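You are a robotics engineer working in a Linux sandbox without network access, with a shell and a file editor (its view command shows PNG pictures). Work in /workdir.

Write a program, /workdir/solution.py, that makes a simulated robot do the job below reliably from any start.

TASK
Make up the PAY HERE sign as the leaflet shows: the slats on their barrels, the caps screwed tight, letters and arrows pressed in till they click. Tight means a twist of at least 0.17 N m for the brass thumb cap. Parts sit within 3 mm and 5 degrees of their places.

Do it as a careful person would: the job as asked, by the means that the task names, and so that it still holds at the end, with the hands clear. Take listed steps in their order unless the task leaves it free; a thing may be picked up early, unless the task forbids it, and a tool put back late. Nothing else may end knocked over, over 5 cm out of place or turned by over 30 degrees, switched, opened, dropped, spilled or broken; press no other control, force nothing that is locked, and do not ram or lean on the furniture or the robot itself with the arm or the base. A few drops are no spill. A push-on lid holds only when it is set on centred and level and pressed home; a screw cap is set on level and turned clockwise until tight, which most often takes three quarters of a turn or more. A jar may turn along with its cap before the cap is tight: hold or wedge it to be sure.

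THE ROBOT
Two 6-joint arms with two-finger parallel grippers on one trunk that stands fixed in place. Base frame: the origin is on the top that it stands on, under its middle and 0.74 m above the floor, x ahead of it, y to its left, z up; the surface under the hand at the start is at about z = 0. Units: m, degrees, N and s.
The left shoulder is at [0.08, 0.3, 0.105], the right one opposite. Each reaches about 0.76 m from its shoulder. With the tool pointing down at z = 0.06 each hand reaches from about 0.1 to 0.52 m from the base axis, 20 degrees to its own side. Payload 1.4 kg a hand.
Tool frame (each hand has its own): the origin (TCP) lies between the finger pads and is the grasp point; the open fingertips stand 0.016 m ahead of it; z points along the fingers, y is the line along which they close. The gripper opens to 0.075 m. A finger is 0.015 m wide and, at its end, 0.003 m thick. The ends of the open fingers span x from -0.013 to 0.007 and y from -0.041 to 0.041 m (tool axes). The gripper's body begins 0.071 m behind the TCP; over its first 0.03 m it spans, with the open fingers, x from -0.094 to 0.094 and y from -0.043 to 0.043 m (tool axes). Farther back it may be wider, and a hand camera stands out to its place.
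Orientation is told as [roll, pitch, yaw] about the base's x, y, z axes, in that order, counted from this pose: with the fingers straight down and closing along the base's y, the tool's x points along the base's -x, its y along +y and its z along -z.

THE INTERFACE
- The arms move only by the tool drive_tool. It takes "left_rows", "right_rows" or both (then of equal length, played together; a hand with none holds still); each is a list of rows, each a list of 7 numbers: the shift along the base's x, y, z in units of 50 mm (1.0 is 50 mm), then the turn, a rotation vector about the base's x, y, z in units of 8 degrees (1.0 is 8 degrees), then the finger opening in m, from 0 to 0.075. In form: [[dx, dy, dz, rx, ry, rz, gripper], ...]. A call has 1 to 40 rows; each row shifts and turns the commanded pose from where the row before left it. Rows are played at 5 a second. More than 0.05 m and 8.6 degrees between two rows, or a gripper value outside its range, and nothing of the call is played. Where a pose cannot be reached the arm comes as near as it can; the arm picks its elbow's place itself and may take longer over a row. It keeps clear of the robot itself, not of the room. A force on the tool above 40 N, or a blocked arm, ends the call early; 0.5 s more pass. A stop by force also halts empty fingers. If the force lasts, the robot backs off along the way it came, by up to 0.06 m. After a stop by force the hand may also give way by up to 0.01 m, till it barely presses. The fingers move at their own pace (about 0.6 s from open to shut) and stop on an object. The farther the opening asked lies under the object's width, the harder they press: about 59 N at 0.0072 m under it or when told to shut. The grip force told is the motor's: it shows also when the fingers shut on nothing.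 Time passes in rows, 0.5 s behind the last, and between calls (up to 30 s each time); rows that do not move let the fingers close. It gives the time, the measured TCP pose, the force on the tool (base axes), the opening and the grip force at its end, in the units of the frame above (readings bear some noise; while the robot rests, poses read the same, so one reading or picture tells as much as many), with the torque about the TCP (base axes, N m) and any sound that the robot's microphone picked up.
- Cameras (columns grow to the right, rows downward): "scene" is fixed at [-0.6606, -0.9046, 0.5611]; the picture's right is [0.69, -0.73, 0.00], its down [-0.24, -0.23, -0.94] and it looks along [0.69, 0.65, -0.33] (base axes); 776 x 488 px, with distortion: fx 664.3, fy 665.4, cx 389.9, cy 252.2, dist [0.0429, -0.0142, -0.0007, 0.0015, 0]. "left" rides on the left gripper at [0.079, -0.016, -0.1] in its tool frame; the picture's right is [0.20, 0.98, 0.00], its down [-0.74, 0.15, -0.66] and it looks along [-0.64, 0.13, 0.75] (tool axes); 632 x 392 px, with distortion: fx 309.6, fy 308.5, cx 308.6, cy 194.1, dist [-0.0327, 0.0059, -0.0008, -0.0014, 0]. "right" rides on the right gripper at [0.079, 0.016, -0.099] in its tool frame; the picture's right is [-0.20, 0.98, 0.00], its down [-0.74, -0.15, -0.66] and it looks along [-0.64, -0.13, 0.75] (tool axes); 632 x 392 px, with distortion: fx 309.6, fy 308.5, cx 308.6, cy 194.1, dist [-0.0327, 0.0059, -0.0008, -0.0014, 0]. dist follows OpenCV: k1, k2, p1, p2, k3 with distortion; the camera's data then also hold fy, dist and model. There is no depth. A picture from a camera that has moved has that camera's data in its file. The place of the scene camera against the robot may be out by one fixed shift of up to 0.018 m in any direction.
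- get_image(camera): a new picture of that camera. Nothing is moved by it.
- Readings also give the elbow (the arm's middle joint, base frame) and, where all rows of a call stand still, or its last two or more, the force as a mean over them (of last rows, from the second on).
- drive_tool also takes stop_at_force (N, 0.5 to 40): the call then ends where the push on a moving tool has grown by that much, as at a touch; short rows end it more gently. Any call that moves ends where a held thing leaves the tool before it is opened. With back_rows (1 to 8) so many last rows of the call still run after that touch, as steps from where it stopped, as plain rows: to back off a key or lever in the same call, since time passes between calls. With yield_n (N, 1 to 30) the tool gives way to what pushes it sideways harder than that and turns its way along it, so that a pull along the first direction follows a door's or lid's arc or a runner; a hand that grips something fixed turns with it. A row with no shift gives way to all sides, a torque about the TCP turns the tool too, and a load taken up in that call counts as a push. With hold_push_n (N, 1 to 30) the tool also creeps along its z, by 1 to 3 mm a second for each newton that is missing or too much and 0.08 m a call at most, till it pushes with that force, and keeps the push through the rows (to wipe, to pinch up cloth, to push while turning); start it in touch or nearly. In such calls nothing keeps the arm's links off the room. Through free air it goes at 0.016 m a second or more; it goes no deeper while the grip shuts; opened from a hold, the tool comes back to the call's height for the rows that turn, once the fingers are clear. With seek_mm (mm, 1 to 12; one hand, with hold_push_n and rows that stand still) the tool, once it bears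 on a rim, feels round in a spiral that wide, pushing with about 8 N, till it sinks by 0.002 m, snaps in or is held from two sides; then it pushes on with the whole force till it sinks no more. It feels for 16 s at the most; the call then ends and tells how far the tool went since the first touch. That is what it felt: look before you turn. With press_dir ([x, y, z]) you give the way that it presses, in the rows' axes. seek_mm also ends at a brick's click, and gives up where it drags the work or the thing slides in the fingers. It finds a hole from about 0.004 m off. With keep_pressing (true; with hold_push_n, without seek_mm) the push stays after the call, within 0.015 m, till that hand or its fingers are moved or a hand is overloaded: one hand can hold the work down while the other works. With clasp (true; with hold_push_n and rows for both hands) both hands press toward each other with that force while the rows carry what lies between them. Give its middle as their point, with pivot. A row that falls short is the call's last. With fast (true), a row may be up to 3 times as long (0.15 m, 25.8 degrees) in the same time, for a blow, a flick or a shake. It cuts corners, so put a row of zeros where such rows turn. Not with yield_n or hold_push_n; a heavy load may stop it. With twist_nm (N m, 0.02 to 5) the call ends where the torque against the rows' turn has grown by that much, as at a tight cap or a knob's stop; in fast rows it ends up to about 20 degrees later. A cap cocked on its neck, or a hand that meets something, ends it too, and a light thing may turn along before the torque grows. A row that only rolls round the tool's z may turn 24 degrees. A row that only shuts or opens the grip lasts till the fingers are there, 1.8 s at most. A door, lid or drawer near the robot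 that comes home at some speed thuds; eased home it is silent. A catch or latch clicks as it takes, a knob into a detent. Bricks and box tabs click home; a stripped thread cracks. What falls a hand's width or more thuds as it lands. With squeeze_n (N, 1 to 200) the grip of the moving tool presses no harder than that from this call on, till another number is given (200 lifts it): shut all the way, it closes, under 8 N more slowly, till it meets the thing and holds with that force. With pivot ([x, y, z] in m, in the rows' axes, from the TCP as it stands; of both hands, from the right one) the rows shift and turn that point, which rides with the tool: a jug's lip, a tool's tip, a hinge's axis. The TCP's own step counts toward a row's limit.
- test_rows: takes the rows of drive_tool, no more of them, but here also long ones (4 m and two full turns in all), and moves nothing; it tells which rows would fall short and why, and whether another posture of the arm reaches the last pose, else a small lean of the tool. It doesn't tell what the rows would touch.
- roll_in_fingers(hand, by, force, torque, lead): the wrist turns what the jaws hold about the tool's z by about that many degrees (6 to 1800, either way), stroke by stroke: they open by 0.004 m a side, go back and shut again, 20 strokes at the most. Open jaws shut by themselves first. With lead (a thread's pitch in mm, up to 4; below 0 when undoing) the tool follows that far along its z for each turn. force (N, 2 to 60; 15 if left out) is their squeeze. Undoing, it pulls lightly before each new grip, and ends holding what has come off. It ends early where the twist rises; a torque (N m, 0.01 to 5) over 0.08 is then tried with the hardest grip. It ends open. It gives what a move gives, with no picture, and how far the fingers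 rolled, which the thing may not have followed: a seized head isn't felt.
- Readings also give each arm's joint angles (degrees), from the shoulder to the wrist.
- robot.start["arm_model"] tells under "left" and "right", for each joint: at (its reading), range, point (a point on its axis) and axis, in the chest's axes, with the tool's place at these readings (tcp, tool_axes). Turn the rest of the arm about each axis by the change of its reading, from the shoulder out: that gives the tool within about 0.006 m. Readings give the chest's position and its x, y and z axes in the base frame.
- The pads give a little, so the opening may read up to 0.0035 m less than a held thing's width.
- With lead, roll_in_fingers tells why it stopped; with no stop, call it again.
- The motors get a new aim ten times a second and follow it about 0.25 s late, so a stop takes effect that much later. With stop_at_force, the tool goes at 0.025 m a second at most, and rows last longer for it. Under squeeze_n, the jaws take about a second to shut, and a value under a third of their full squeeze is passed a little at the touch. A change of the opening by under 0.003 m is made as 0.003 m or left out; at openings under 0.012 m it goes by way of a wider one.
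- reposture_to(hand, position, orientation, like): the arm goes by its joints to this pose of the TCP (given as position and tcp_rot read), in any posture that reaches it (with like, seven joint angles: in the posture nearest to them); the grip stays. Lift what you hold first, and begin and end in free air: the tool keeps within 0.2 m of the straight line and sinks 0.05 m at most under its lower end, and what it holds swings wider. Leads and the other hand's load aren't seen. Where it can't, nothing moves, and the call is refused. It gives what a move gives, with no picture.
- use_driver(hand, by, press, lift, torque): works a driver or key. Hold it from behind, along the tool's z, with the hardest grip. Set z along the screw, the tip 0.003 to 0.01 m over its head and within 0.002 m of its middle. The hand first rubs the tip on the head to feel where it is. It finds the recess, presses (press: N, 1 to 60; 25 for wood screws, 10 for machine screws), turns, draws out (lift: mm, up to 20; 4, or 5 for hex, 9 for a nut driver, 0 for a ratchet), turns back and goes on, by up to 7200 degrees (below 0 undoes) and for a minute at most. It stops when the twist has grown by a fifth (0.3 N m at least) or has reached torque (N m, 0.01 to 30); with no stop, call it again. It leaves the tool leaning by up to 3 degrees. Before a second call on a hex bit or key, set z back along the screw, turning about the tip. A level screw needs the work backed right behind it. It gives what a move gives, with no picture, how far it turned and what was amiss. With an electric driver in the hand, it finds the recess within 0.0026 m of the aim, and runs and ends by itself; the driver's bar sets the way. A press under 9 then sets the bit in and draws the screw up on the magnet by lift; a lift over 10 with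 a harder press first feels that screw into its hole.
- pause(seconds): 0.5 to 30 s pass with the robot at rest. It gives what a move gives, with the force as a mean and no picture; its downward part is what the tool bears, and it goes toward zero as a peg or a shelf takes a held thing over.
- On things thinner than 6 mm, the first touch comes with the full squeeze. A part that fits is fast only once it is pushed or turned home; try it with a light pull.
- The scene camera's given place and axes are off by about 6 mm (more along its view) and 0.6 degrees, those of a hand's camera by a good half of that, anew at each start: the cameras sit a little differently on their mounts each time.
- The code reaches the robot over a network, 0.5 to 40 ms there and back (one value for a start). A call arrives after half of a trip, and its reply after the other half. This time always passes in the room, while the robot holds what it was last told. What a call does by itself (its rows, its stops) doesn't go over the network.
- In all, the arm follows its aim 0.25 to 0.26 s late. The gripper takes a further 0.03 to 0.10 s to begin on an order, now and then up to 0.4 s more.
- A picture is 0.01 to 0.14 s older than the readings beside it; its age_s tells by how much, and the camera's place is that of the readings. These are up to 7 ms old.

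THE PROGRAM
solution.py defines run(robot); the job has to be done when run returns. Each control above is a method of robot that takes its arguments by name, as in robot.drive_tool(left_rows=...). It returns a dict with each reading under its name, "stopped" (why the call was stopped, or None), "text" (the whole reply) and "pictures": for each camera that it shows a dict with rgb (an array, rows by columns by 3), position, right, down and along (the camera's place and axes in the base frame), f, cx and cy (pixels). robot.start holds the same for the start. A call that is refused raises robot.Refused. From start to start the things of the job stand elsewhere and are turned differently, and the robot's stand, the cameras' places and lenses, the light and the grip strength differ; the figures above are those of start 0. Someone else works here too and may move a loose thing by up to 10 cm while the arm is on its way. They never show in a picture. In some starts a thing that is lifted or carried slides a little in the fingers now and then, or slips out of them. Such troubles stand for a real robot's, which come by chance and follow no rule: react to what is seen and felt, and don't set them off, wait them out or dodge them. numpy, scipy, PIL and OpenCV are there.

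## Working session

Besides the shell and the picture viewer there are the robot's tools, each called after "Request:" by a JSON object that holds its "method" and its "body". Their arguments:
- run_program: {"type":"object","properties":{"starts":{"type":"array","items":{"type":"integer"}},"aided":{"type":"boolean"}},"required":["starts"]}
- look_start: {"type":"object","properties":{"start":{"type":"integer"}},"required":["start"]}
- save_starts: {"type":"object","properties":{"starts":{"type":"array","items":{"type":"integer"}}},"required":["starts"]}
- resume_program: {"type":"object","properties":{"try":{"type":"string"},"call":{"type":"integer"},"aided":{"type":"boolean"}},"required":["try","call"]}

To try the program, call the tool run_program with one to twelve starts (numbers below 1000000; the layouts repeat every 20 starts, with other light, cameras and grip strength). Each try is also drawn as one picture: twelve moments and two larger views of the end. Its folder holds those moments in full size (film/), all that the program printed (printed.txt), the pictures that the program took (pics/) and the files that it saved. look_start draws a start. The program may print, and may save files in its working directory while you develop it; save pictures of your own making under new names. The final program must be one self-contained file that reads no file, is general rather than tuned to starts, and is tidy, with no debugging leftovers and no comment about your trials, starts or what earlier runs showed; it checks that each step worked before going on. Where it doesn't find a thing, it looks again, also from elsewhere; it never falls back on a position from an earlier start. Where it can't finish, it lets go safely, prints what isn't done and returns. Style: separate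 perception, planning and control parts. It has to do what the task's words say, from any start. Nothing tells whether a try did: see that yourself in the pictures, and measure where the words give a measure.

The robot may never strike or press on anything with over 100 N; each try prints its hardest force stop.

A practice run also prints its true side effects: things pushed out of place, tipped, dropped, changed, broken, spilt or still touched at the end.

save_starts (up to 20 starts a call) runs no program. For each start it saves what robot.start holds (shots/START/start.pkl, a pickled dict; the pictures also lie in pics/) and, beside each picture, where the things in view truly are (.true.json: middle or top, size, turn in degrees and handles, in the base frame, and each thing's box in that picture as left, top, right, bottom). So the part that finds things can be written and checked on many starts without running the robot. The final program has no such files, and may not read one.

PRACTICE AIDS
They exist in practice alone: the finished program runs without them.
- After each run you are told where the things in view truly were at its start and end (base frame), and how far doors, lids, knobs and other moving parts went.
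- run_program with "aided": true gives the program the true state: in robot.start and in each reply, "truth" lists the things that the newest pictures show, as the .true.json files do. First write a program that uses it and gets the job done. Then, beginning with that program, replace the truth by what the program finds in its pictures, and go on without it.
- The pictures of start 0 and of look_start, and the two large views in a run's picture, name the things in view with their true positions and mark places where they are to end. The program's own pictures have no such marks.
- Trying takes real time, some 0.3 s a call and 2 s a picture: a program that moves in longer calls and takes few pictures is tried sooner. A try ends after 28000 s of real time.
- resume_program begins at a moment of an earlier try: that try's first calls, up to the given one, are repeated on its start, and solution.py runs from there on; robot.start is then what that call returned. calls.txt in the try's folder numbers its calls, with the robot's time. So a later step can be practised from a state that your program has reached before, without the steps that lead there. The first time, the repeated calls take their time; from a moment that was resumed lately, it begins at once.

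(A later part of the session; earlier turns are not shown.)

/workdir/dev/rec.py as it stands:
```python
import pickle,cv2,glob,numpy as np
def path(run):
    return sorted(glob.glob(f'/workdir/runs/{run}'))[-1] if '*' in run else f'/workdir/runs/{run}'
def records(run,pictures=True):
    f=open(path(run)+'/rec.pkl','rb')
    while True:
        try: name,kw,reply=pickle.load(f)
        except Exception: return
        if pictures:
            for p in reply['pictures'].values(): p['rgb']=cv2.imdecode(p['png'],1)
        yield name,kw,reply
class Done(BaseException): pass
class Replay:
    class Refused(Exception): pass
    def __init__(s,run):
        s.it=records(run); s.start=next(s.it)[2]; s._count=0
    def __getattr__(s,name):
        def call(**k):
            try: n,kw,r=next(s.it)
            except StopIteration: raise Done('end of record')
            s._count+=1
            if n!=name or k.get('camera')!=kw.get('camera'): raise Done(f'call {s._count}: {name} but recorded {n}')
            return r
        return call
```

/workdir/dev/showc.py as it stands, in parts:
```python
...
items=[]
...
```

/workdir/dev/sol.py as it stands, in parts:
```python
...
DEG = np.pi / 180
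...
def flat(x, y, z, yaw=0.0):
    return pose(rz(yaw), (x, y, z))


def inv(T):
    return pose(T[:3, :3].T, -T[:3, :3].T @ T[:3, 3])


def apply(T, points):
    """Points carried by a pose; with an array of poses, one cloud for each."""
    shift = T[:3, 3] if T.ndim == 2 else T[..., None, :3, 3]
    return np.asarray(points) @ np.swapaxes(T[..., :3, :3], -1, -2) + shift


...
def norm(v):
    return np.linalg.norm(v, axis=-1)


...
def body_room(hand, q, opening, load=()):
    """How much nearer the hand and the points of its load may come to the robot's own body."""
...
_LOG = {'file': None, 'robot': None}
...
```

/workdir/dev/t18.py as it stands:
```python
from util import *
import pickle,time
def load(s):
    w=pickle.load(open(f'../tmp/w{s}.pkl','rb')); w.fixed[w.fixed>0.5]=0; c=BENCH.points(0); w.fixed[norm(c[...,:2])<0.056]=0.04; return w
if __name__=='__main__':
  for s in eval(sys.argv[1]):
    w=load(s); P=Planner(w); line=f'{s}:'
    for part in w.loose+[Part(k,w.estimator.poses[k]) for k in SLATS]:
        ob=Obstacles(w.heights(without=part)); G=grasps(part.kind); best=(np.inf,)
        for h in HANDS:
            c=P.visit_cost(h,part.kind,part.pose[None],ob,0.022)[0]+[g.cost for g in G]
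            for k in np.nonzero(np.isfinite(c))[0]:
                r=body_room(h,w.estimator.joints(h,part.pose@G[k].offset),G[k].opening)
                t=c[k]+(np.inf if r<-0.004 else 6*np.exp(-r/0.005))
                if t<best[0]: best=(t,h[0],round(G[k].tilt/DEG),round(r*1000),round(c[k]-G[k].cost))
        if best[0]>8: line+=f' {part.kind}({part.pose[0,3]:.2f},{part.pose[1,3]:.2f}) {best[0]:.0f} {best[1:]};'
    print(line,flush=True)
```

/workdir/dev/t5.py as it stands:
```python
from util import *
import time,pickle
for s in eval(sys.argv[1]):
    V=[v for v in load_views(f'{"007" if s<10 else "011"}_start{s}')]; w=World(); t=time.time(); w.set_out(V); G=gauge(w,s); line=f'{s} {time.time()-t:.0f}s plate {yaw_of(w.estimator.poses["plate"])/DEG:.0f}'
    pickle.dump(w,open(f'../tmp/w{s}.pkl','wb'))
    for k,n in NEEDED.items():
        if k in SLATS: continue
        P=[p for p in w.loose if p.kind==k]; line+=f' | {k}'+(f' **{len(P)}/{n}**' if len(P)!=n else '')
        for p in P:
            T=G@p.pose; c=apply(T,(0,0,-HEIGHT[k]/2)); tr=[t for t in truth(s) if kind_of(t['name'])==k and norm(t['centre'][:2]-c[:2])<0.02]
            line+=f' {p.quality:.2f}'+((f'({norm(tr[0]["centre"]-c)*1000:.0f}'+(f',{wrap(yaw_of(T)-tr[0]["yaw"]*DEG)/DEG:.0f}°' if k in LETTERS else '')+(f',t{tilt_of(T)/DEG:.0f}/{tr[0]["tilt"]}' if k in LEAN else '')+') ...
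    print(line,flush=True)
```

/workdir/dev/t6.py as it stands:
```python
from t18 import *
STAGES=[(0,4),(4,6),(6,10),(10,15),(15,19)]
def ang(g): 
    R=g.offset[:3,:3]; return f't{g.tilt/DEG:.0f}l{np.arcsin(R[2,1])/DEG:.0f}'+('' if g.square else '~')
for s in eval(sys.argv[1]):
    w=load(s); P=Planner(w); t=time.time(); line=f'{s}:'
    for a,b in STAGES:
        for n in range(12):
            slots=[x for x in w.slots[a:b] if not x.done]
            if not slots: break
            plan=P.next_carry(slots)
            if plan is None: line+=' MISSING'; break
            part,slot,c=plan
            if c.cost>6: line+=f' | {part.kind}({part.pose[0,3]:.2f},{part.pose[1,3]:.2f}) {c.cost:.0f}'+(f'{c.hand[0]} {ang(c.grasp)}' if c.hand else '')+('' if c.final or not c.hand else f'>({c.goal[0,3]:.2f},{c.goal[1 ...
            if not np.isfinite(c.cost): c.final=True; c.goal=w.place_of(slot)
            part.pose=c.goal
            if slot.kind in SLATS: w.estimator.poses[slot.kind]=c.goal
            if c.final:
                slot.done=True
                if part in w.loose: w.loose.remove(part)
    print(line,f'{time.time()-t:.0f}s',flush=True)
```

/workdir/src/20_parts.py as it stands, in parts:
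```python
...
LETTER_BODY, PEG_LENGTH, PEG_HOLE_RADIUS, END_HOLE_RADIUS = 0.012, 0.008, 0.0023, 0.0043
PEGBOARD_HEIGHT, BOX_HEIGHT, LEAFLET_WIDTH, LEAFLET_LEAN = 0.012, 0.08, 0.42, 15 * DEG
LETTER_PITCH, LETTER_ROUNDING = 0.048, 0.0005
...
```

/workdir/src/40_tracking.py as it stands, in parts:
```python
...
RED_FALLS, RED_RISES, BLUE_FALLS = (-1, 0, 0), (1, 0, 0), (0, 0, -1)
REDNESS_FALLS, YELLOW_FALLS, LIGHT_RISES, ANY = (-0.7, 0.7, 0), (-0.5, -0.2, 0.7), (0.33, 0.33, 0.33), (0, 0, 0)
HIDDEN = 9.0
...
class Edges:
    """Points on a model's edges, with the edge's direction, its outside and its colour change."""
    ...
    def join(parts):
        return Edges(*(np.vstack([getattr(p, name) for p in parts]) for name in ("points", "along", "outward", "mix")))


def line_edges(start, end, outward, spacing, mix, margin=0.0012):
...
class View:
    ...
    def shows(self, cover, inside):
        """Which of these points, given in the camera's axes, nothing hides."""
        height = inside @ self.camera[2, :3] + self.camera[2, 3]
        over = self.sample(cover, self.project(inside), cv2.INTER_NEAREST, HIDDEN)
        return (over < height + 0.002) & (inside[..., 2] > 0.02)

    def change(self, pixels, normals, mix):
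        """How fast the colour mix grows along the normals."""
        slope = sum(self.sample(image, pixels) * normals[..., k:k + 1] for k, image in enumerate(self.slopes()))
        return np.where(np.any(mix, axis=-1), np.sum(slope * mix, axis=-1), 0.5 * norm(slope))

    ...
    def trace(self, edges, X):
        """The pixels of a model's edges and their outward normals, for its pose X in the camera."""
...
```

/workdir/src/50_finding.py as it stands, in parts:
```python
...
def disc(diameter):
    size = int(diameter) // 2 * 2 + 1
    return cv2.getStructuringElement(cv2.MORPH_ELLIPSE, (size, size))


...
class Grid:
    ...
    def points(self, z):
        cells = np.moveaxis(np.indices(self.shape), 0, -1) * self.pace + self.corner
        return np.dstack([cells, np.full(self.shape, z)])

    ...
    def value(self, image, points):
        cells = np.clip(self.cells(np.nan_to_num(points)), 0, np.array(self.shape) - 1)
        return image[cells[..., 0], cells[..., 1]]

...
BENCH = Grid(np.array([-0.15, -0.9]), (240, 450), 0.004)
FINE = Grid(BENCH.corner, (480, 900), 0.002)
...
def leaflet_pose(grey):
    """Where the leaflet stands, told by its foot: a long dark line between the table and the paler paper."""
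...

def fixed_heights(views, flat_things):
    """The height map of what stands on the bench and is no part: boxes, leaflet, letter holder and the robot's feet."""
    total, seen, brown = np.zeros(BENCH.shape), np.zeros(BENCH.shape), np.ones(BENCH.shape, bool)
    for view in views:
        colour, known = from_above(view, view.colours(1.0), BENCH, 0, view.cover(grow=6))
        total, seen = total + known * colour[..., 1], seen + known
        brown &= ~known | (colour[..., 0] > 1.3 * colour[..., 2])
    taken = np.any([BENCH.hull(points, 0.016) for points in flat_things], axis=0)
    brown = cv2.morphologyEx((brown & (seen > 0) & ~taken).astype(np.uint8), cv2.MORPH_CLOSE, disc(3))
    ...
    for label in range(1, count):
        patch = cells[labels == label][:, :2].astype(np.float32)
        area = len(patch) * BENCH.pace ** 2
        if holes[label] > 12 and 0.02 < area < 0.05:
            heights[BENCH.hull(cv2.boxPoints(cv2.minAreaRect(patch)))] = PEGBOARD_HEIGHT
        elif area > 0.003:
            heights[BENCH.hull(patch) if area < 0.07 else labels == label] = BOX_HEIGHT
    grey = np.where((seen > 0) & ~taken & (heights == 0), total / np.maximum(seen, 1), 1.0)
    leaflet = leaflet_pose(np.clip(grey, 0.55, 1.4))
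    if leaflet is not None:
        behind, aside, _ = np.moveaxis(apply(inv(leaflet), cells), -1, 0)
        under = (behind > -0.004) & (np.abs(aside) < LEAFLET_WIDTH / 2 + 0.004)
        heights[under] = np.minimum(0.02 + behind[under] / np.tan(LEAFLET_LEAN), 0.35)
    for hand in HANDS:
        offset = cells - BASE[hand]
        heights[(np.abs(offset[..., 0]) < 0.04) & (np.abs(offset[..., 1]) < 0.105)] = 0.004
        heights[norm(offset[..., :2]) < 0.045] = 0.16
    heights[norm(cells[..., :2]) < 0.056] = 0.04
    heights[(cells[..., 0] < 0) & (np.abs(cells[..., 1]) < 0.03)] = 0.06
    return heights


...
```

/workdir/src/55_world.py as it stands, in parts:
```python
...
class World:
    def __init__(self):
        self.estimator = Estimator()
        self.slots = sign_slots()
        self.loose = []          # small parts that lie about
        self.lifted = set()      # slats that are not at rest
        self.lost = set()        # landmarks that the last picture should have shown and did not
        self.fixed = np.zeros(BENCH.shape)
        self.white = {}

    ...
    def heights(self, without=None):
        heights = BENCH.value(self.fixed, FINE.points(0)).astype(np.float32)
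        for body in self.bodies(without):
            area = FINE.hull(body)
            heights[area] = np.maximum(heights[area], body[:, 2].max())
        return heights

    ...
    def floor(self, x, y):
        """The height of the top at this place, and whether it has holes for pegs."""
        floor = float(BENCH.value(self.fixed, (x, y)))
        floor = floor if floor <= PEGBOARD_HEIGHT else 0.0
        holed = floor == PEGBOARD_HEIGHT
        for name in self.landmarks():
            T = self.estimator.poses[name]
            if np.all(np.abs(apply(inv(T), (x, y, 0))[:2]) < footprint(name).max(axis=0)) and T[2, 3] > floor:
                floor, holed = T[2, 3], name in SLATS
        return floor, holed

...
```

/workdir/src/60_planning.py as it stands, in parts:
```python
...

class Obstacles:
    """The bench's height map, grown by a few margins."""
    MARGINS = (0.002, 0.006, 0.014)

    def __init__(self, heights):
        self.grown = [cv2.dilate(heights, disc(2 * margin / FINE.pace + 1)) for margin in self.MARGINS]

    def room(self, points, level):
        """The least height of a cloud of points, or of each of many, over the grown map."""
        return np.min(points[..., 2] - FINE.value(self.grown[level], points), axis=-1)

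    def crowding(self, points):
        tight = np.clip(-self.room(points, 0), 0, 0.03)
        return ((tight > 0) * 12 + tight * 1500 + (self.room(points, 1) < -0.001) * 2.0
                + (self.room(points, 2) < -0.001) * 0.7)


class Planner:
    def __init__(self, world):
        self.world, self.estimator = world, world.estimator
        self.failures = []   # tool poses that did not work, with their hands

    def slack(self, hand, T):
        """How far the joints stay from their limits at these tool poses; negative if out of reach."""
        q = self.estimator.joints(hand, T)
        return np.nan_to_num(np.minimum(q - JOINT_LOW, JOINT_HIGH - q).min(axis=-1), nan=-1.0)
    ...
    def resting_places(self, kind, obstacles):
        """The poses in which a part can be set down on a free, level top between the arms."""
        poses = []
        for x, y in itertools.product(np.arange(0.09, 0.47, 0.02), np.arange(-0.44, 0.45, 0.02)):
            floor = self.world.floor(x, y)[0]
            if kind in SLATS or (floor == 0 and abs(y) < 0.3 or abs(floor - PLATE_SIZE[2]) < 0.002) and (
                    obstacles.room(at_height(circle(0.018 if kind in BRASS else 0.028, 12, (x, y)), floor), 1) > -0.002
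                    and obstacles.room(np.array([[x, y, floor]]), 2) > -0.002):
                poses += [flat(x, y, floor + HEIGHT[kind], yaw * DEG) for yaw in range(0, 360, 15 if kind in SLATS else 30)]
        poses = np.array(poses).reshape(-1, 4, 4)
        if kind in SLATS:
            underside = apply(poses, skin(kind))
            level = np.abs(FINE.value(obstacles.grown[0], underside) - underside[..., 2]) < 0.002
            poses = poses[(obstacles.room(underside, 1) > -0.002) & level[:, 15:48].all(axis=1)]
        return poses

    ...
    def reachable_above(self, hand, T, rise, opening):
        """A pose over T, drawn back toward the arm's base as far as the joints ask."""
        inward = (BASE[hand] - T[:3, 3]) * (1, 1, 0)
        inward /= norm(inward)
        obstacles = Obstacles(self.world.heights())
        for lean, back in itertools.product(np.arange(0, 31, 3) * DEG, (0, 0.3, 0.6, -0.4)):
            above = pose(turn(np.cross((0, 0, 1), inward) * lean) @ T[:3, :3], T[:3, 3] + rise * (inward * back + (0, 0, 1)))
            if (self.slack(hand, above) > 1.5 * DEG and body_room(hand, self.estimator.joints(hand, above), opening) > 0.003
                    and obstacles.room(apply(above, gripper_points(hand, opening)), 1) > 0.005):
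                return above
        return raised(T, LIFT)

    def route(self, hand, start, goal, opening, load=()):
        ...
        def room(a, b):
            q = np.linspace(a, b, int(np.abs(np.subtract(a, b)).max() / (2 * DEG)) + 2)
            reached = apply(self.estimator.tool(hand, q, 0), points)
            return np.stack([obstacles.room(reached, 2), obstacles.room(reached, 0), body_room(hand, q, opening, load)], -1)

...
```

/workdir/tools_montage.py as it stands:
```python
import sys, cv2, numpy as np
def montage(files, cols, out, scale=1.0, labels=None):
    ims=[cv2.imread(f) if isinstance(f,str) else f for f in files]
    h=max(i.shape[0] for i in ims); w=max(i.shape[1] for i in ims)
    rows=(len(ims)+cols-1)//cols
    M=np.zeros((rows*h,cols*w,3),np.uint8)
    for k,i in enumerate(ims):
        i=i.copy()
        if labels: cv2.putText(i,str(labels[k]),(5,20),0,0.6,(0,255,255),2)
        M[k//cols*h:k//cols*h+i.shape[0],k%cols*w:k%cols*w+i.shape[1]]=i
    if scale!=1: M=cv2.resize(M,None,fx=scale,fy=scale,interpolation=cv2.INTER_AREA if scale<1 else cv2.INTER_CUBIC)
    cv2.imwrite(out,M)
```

View /workdir/tmp/a.png

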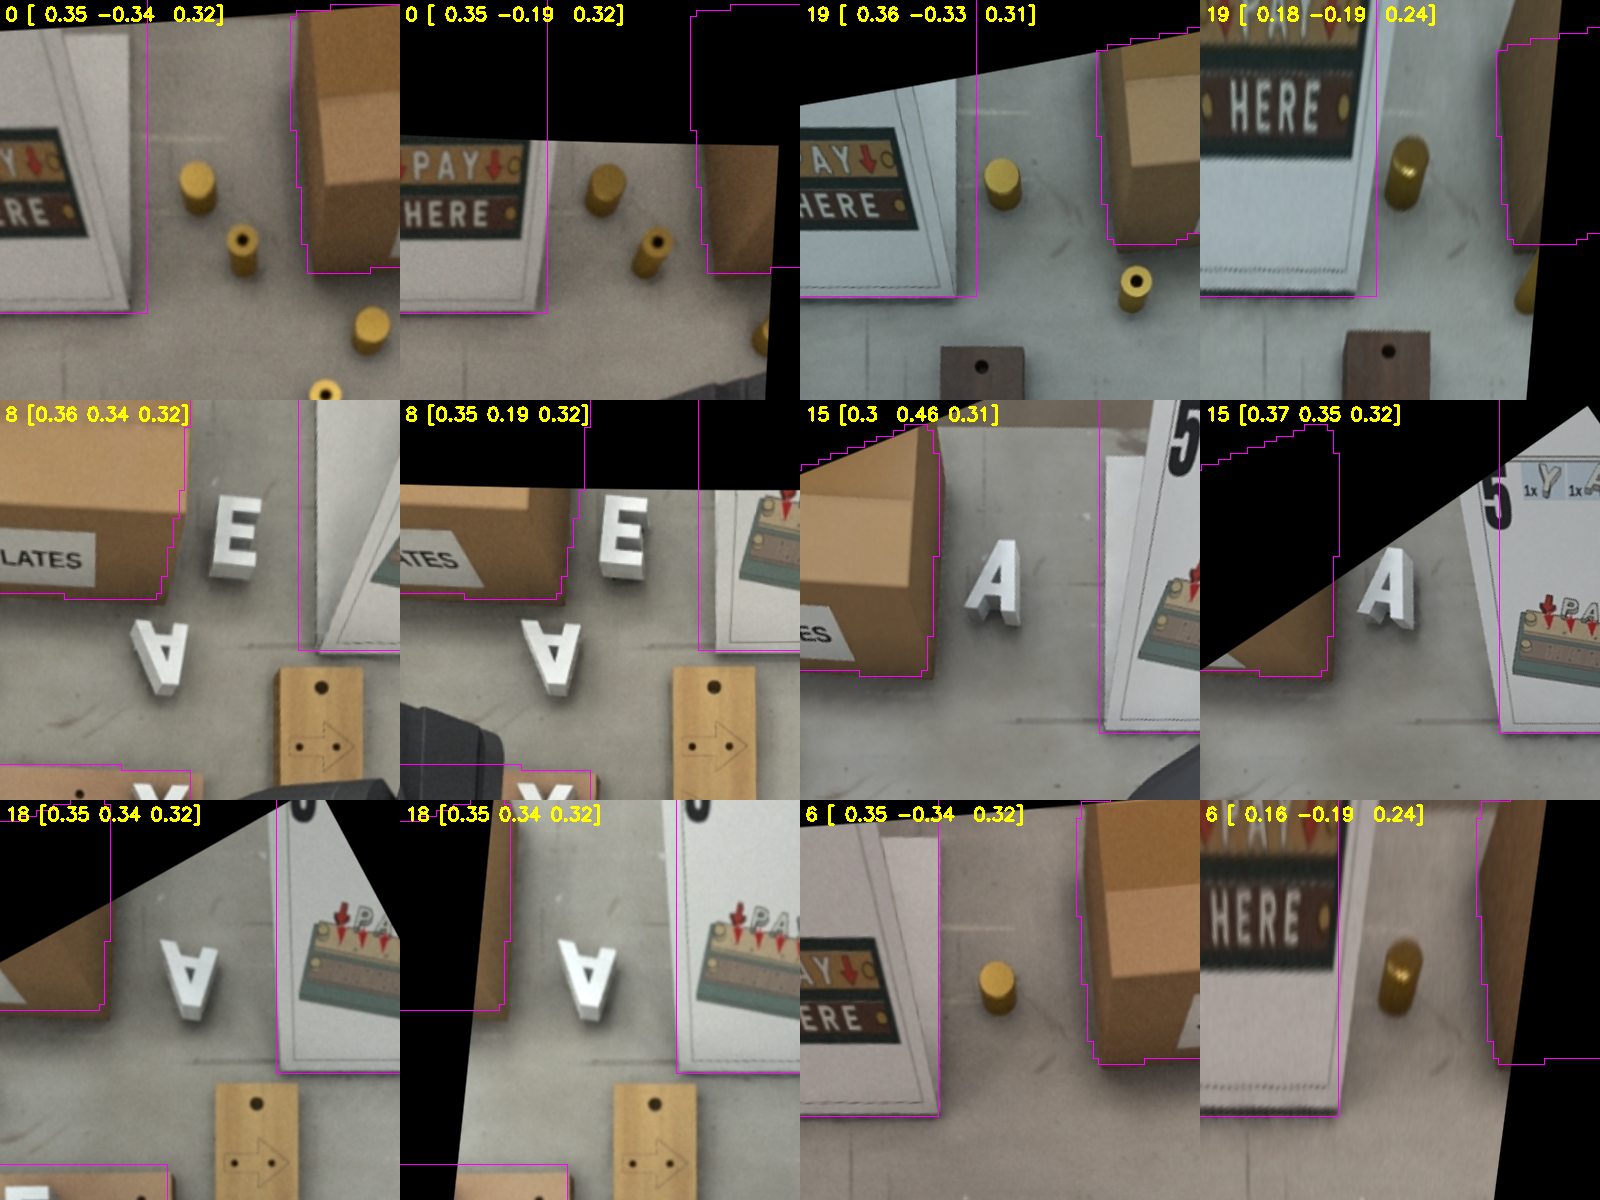

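```bash
cd /workdir; python3 - <<'E'
p='src/20_parts.py'; s=open(p).read()
s=s.replace("= 0.012, 0.08, 0.42, 15 * DEG","= 0.012, 0.07, 0.42, 15 * DEG")
open(p,'w').write(s)
p='src/50_finding.py'; s=open(p).read()
s=s.replace('''def fixed_heights(views''','''def leaflet_edges(eye):
    """The leaflet's two sides: of its flat foot if seen from outside, else of its leaning sheet."""
    sides = []
    for side in (-1, 1):
        corner = np.array([0, side * LEAFLET_WIDTH / 2, 0])
        way = (1, 0, 0) if (eye - corner)[1] * side > 0 else (np.sin(LEAFLET_LEAN), 0, np.cos(LEAFLET_LEAN))
        sides.append(line_edges(corner, corner + 0.1 * np.array(way), (0, side, 0), 0.004, LIGHT_FALLS))
    return Edges.join(sides)


def centred_leaflet(views, T):
    """The leaflet's pose, shifted along its foot till its sides meet the pictures'."""
    shifts = np.arange(-0.02, 0.0201, 0.001)
    scores = np.zeros(len(shifts))
    for view in views:
        cover = view.cover()
        for k, shift in enumerate(shifts):
            X = inv(view.camera) @ T @ flat(0, shift, 0)
            edges = leaflet_edges(inv(X)[:3, 3])
            seen = view.shows(cover, apply(X, edges.points))
            scores[k] += np.sum(seen * np.tanh(view.change(*view.trace(edges, X), edges.mix) / 5))
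    return T @ flat(0, shifts[np.argmax(np.convolve(scores, np.ones(3), "same"))], 0)


def fixed_heights(views''')
a=s.index("    leaflet = leaflet_pose(np.clip"); b=s.index("        under = (behind")
s=s[:a]+'''    leaflet = leaflet_pose(np.clip(grey, 0.55, 1.4))
    cells = FINE.points(0)
    heights = BENCH.value(heights, cells).astype(np.float32)
    if leaflet is not None:
        behind, aside, _ = np.moveaxis(apply(inv(centred_leaflet(views, leaflet)), cells), -1, 0)
'''+s[b:]
s=s.replace("LEAFLET_WIDTH / 2 + 0.004)\n        heights[under]","LEAFLET_WIDTH / 2 + 0.001)\n        heights[under]")
open(p,'w').write(s)
p='src/40_tracking.py'; s=open(p).read()
s=s.replace("REDNESS_FALLS, YELLOW_FALLS, LIGHT_RISES, ANY = (-0.7, 0.7, 0), (-0.5, -0.2, 0.7), (0.33, 0.33, 0.33), (0, 0, 0)",
"REDNESS_FALLS, YELLOW_FALLS, ANY = (-0.7, 0.7, 0), (-0.5, -0.2, 0.7), (0, 0, 0)\nLIGHT_RISES, LIGHT_FALLS = (0.33, 0.33, 0.33), (-0.33, -0.33, -0.33)")
open(p,'w').write(s)
p='src/55_world.py'; s=open(p).read()
s=s.replace("np.zeros(BENCH.shape)","np.zeros(FINE.shape, np.float32)").replace("BENCH.value(self.fixed, FINE.points(0)).astype(np.float32)","self.fixed.copy()").replace("BENCH.value(self.fixed","FINE.value(self.fixed")
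s=s.replace("""        floor = floor if floor <= PEGBOARD_HEIGHT else 0.0
        holed = floor == PEGBOARD_HEIGHT
""","""        floor = floor if floor < PEGBOARD_HEIGHT + 0.001 else 0.0
        holed = floor > PEGBOARD_HEIGHT - 0.001
""")
open(p,'w').write(s)
p='src/60_planning.py'; s=open(p).read()
a=s.index('class Obstacles'); b=s.index('class Planner')
s=s[:a]+'''class Obstacles:
    """The bench's height map, grown by a few margins."""
    CORE, TIGHT, NEAR, WIDE = -0.002, 0.002, 0.006, 0.014

    def __init__(self, heights):
        self.grown = {margin: (cv2.dilate if margin > 0 else cv2.erode)(heights, disc(2 * abs(margin) / FINE.pace + 1.5))
                      for margin in (self.CORE, self.TIGHT, self.NEAR, self.WIDE)}

    def room(self, points, margin):
        """The least height of a cloud of points, or of each of many, over the grown map."""
        return np.min(points[..., 2] - FINE.value(self.grown[margin], points), axis=-1)

    def crowding(self, points):
        core, tight = (np.clip(-self.room(points, margin), 0, 0.02) for margin in (self.CORE, self.TIGHT))
        return ((core > 0) * 12 + core * 1500 + (tight > 0) * 7 + tight * 300
                + (self.room(points, self.NEAR) < -0.001) * 2.0 + (self.room(points, self.WIDE) < -0.001) * 0.7)


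'''+s[b:]
s=s.replace("floor), 1) > -0.002","floor),\n                                   obstacles.NEAR) > -0.002").replace("floor]]), 2)","floor]]), obstacles.WIDE)").replace("obstacles.grown[0]","obstacles.grown[obstacles.TIGHT]").replace("underside, 1)","underside, obstacles.NEAR)")
s=s.replace("opening)), 1) > 0.005","opening)), obstacles.NEAR) > 0.005")
s=s.replace("[obstacles.room(reached, 2), obstacles.room(reached, 0), body_room(hand, q, opening, load)], -1)","[obstacles.room(reached, obstacles.WIDE), obstacles.room(reached, obstacles.TIGHT),\n                             body_room(hand, q, opening, load)], axis=-1)")
open(p,'w').write(s)
E
python3 build.py; cd dev; python3 - <<'E'
s=open('t18.py').read()
s=s.replace("; w.fixed[w.fixed>0.5]=0; c=BENCH.points(0); w.fixed[norm(c[...,:2])<0.056]=0.04; return w","; return w"); open('t18.py','w').write(s)
s=open('t5.py').read(); s=s.replace("import time,pickle","import time,pickle,sol\nsol._LOG['file']=open('/dev/null','w')"); open('t5.py','w').write(s)
E
(python3 t5.py "range(0,10)" > ../tmp/o1 2>&1 & python3 t5.py "range(10,20)" > ../tmp/o2 2>&1; wait); grep -h '\*\*\|Error' ../tmp/o1 ../tmp/o2 | sed 's/.*\(^[0-9]*\)/\1/' | grep -o '^[0-9]* \|| [A-Za-z]* \*\*[^|]*'; (python3 t6.py "[0,6,8]" > ../tmp/o1 2>&1 & python3 t6.py "[15,18,19]" > ../tmp/o2 2>&1; wait); cat ../tmp/o1 ../tmp/o2
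```

```text
9 
| A **0/1** 
17 
| arrow **1/2** 0.99(1,-0°) 
0: | barrel(0.59,-0.32) 10r t20l0 | walnut(0.32,-0.31) 10r t0l0>(0.35,-0.38) | cap(0.64,-0.29) 21r t30l7~>(0.21,-0.12) | arrow(0.44,0.46) 12l t0l0~>(0.39,0.20) | A(0.09,0.14) 13l t0l7~>(0.15,0.10) | Y(0.52,0.38) 16l t0l-14~>(0.19,0.12) 34s
6: | barrel(0.35,-0.50) 6r t-12l0 | cap(0.63,-0.30) 23r t38l7~>(0.45,0.06) | Y(0.34,0.45) 7l t-12l0 | arrow(0.15,0.26) 15l t-12l0~>(0.13,0.14) | E(0.50,0.12) 11l t0l0>(0.19,0.04) 21s
8: | barrel(0.11,-0.46) 7r t-12l0 | walnut(0.37,-0.27) 10r t0l0>(0.45,-0.32) | cap(0.51,-0.07) 12r t0l7~>(0.21,-0.08) | Y(0.44,0.29) 9l t20l0 | arrow(0.15,0.36) 15l t0l0~>(0.21,0.24) | A(0.55,0.29) 15l t-12l-7~>(0.19,0.10) | H(0.51,0.04) 12l t20l0 | E(0.63,0.24) 17l t30l0>(0.19,0.06) 43s
15: | barrel(0.32,-0.26) 10r t0l0>(0.21,-0.14) | barrel(0.51,-0.07) 11r t0l0>(0.39,0.02) | cap(0.41,-0.23) 10r t0l0>(0.29,-0.08) | cap(0.36,-0.34) 10r t0l0>(0.27,-0.10) | arrow(0.47,0.64) 14l t0l-7~>(0.41,0.28) | A(0.59,0.48) 24l t30l14~>(0.39,0.20) | H(0.36,0.71) 10l t20l0 55s
18: | barrel(0.25,-0.31) 10r t0l0>(0.15,-0.10) | Y(0.25,0.68) 14l t10l-7~>(0.19,0.18) | P(0.53,0.58) 15l t0l14~>(0.45,0.28) | A(0.60,0.42) 27l t38l-14~>(0.17,0.08) 38s
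19: | walnut(0.36,-0.28) 10r t0l0>(0.37,-0.38) | cap(0.62,-0.29) 21r t20l14~>(0.45,0.10) | A(0.16,0.17) 9l t0l0>(0.17,0.14) | Y(0.29,0.45) 9l t20l0 | arrow(0.19,0.30) 12l t0l0>(0.19,0.14) | E(0.50,0.03) 12l t0l7~>(0.19,0.00) | H(0.13,0.38) 11l t0l0 43s
```

```bash
cd /workdir; python3 - <<'E'
import re
for r in (3,7,1,2):
    out=[]
    for l in open(f'runs/010_start{r}/log.txt'):
        if 'TRIAL' in l:
            a=re.findall(r'\[([^\]]*)\]',l); v=[[float(x) for x in q.split()] for q in a]
            out.append(f"{(v[0][0]**2+v[0][1]**2)**.5:.1f}:{v[1][2]:.1f}/{v[2][2]:.0f}N"+(f">{re.search(r'] ([ABC]) ',l).group(1)}{v[3][2]:.1f}" if len(v)>3 else '')); k=l.split()[2]
    print(r,k,' '.join(out))
E
grep -v "track\|feel" runs/010_start9/log.txt | tail -32 | cut -c1-190
```

```text
3 P 0.5:-1.0/3N>A-5.1 3.4:-0.3/4N>A-6.3 2.7:-0.3/4N>A-0.4 1.6:-1.1/2N>A-5.8 1.6:-0.7/4N>B-1.3 1.2:-0.9/2N>B-6.6 2.4:-0.4/4N>B-6.3 4.2:-0.4/5N>B-6.4 1.5:-0.8/3N>C-0.7 0.6:-1.6/2N>C-7.0 1.3:-1.1/2N>C-1.0 2.0:-0.5/3N>C-0.6 0.4:-1.4/3N>A-6.0 2.2:-0.3/4N>A-6.5 3.2:-0.5/4N>A-0.7 3.1:-0.2/4N>A-0.2 0.4:-0.9/2N>B-6.5 0.4:-1.1/2N>B-7.0 2.2:-0.4/3N>B-2.3 5.2:-0.2/3N>B-0.6 3.4:-0.5/4N>C-7.0 0.7:-1.7/2N>C-6.9 2.7:-0.6/3N>C-0.5 3.8:-0.5/1N>C-0.8 0.4:-4.3/-0N 2.2:-0.7/3N>A-5.4 1.8:-0.3/4N>A-0.2 2.8:-0.3/3N>A-0.3 1.4:-0.2/4N>B-6.3 2.9:-0.7/3N>B-6.7 2.1:-0.6/3N>B-6.9 3.2:-0.7/2N>B-0.8 0.1:-0.7/3N>C-0.9 6.1:-0.8/3N>C-7.2 4.9:-0.7/2N>C-0.9 4.3:-0.7/4N>C-0.7
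7 arrow 1.2:-0.5/4N>A-0.7 2.3:-0.3/4N>A-0.3 1.4:-0.6/5N>A-0.7 2.2:-0.0/6N>A-0.2 1.6:-0.1/6N>B-0.2 5.1:-0.9/4N>B-0.8 2.3:-0.1/5N>B-0.5 6.5:-1.0/4N>B-1.0 1.1:-5.1/-0N 0.6:-3.4/0N 1.9:-0.3/5N>C-0.6 2.0:-3.7/0N 2.0:-0.3/5N>A-0.5 0.7:-2.8/-0N 2.3:-0.1/3N>A-0.3 3.6:-0.0/4N>A-0.4 0.2:-3.7/1N 1.6:-0.3/4N>B-0.2 3.9:-0.4/4N>B-0.4 4.7:-1.0/6N>B-0.5 5.9:-0.5/3N>C-7.5 1.5:-4.2/1N 2.1:-0.6/4N>C-0.5 2.7:-0.5/4N>C-0.8 1.1:-0.4/5N>A-0.6 2.8:-0.5/6N>A-0.6 0.7:-0.5/2N>A-3.2 2.6:-0.8/4N>A-0.6 1.0:-1.1/3N>B-6.3 2.1:-0.6/3N>B-0.5 3.8:-0.7/4N>B-0.7 6.0:-0.1/4N>B-6.5 4.8:-0.3/4N>C-0.4 0.8:-0.4/2N>C-0.5 3.5:-0.6/6N>C-0.4 3.5:-0.2/3N>C-0.4
1 arrow 
2 cap 0.5:-4.1/-1N 2.3:-1.9/4N>A-1.8 2.7:-2.0/4N>A-1.9 3.2:-1.8/3N>A-2.0 1.0:-1.8/4N>B-4.8 6.1:-2.1/1N>B-2.4 2.4:-1.4/3N>B-4.5 3.7:-2.4/2N 1.4:-2.1/2N>C-2.3 2.0:-3.8/-0N 1.7:-2.4/2N 3.2:-2.4/1N 1.0:-4.4/0N 1.7:-3.0/3N 1.2:-1.9/3N>A-2.0 3.7:-1.9/3N>A-1.9 1.5:-2.6/3N 0.4:-2.2/0N>B-7.2 3.6:-1.1/-4N>B-8.2 3.2:-2.5/1N 0.4:-4.5/-1N 1.2:-2.8/0N 2.8:-4.1/-1N 1.7:-6.2/0N 1.0:-4.7/0N 0.8:-5.3/1N 3.9:-4.3/-0N 4.1:-4.9/-0N 0.8:-2.0/-0N>B-43.7 0.6:-3.0/-0N 2.0:-4.1/0N 2.9:-5.7/1N 0.4:-4.5/-0N 0.6:-1.8/0N>C-25.7 2.1:-4.9/-0N 3.1:-4.7/0N
c66 aim [ 2.8  1.6 15.8 -0.6 -0.3 -0.2] lag 1.00 lost set()
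c70 aim [-0.5 -0.3 -1.8 -0.1  0.1  0.2] lag -0.35 lost {'plate'}
c71 set [-0.9 -1.9  2.6  2.6  2.  -0.3] the left tool went since the first touch: [-0.0003, 0.0001, -0.003]
c71 range -52.00 188.00
c77 cap at 0.80 [ 0.8 -2.1  5.6  1.7 -0.  -6.6]
c80 stroke 0 240 240 [ -0.1   1.1   3.4   0.1   0.3 -52. ] F [ 1.5 -0.4  0.5] M [ 0.  5. -2.] [ 5.  3. -1.] t 152.40 
c85 cap at 0.82 [ 0.9 -1.9  4.5  0.2  0.4 -5.3]
c88 stroke 1 240 480 [ -1.2   1.5   2.7  -0.4   0.4 -52. ] F [ 2.6 -0.6  1.3] M [-2.  3. -1.] [16. 25.  8.] t 175.70 
c95 cap at 0.86 [ 0.1 -2.   3.2  1.3 -0.3 -5.6]
c98 stroke 2 240 720 [ -3.    1.9   1.8  -0.7   0.2 -51.8] F [0.5 0.  0.1] M [-1.  3.  0.] [ 2. -3.  0.] t 200.20 
c105 cap at 0.80 [-0.2 -0.9  2.5  0.9 -0.  -6. ]
c108 stroke 3 240 960 [ -0.2   2.3   0.9  -0.4   0.1 -52. ] F [ 2.   0.3 -0.1] M [-6. -1.  5.] [ 7. 14.  1.] t 224.70 
c115 cap at 0.83 [-0.4 -0.7  1.7  1.3 -0.2 -5.1]
c118 stroke 4 240 1199 [ -1.6   1.8  -0.1  -0.    0.6 -51.6] F [ 0.4 -0.3 -0.7] M [-1.  2.  3.] [-2. -8.  5.] t 249.80 
c125 cap at 0.86 [-0.1 -0.7  1.1  1.8 -0.2 -5.6]
c128 stroke 5 239 1438 [ -0.9   2.1   0.3  -0.    0.7 -50.9] F [ 2.3 -0.1  1. ] M [-6.  6. -1.] [ 2. 12. 24.] t 274.40 
c133 cap at 0.78 [-0.4 -0.3  0.1 -0.1 -0.3 -3.3]
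c135 stroke 6 6 1444 [   0.3   -0.2   -0.6   -0.3   -0.2 -177.8] F [1.7 0.5 0.9] M [-6.  9.  1.] [-7. 14. -9.] t 288.00 stopped in row 3 (left hand): the torque grew by the amount asked; the
c136   more 0 -169.60 F [ 0.3 -1.  -0.1] M [ 8. -4. 17.] 
c137   more 1 -172.60 F [-0.9 -0.9 -0.4] M [ 1.  8. 21.] 
c138   more 2 -172.10 F [ 0.  -0.1  0.2] M [-3. 12. 33.] 
c139   more 3 179.10 F [-1.7 -1.  -0.2] M [ 5. -6. 54.] 
c140   more 4 178.60 F [-2.  -0.4  0.3] M [ 0. -5. 41.] 
c141   more 5 178.90 F [-0.9 -0.5 -0.3] M [ 4. -3. 36.] 
c142   more 6 176.20 F [ 0.2  0.1 -0.3] M [ 0. -9. 34.] 
c143   more 7 -170.50 F [-1.3 -0.1 -0.1] M [ -3. -11.  38.] 
c144   more 8 156.40 F [-1.2  0.2 -0.4] M [-1. -2. 40.] 
c145   more 9 -175.80 F [ 0.5  0.2 -0.2] M [-1. 13. 43.] 
c146   more 10 158.80 F [-0.8  0.5  0.1] M [ 0. 16. 43.] 
c147   more 11 -171.90 F [-0.2  0.2  0.8] M [-4. 10. 34.] 
c148   more 12 174.10 F [-0.1  0.4  0. ] M [-2. -9. 29.] 
c149   more 13 -176.30 F [-1.2  0.2 -0.8] M [-2.  2. 20.] 
```

```bash
cd /workdir; grep -h "track" runs/010_start9/log.txt | sed -n '/^c6[0-9]/,$p' | head -16; cat runs/009_start*/log.txt | grep track | python3 -c "
import sys,re,collections
c=collections.Counter()
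for l in sys.stdin:
    m=re.search(r'track (\w+) \(([\d.]+), ([\d.]+), (\d+)\) sur (\d+)',l); c[m.group(1),min(int(float(m.group(2))*10),9)]+=1
print(sorted(c.items()))"; ls runs/010_start9/film; cd dev; python3 showc.py 2 1 -2 010_start9:66,70 >/dev/null; python3 - <<'E'
import cv2,glob,numpy as np
f=sorted(glob.glob('/workdir/runs/010_start9/film/*.png')); a=cv2.imread('/workdir/tmp/a.png'); A,B=cv2.imread(f[-3]),cv2.imread(f[-1]); print(f[-3],f[-1],A.shape,B.shape)
ims=[cv2.resize(x,(632,392)) for x in (A,B)]
cv2.imwrite('/workdir/tmp/a.png',np.vstack([cv2.resize(a,(1264,392)),np.hstack(ims)]))
E
```

```text
c64   track plate (0.72, 0.37, 48) sur 5
c64   track oak (1.0, 0.14, 27) sur 3
c66   track plate (0.77, 0.41, 56) sur 32
c66   track oak (1.0, 0.48, 76) sur 46
c70   track plate (0.66, 0.33, 39) sur 13
c70   track plate (0.67, 0.32, 38) sur 460
c70   track oak (1.0, 0.48, 77) sur 1
c77   track plate (0.6, 0.26, 25) sur 5
c77   track plate (0.71, 0.26, 30) sur 47
c77   track oak (0.93, 0.65, 117) sur 139
c85   track plate (0.68, 0.26, 28) sur 12
c85   track plate (0.68, 0.26, 28) sur 13
c85   track oak (1.0, 0.66, 127) sur 5
c95   track plate (0.61, 0.26, 25) sur 27
c95   track plate (0.66, 0.26, 27) sur 39
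c95   track oak (1.0, 0.66, 128) sur 5
[(('oak', 1), 6), (('oak', 2), 3), (('oak', 3), 2), (('oak', 4), 4), (('oak', 5), 2), (('oak', 6), 2), (('oak', 7), 2), (('oak', 8), 10), (('oak', 9), 110), (('plate', 1), 1), (('plate', 2), 1), (('plate', 3), 5), (('plate', 4), 8), (('plate', 5), 7), (('plate', 6), 21), (('plate', 7), 35), (('plate', 8), 39), (('plate', 9), 154), (('walnut', 2), 1), (('walnut', 5), 1), (('walnut', 6), 3), (('walnut', 7), 5), (('walnut', 8), 20), (('walnut', 9), 245)]
00_0s.png
01_18s.png
02_31s.png
03_52s.png
04_63s.png
05_109s.png
06_138s.png
07_174s.png
08_199s.png
09_236s.png
10_262s.png
11_309s.png
/workdir/runs/010_start9/film/09_236s.png /workdir/runs/010_start9/film/11_309s.png (400, 640, 3) (400, 640, 3)
```

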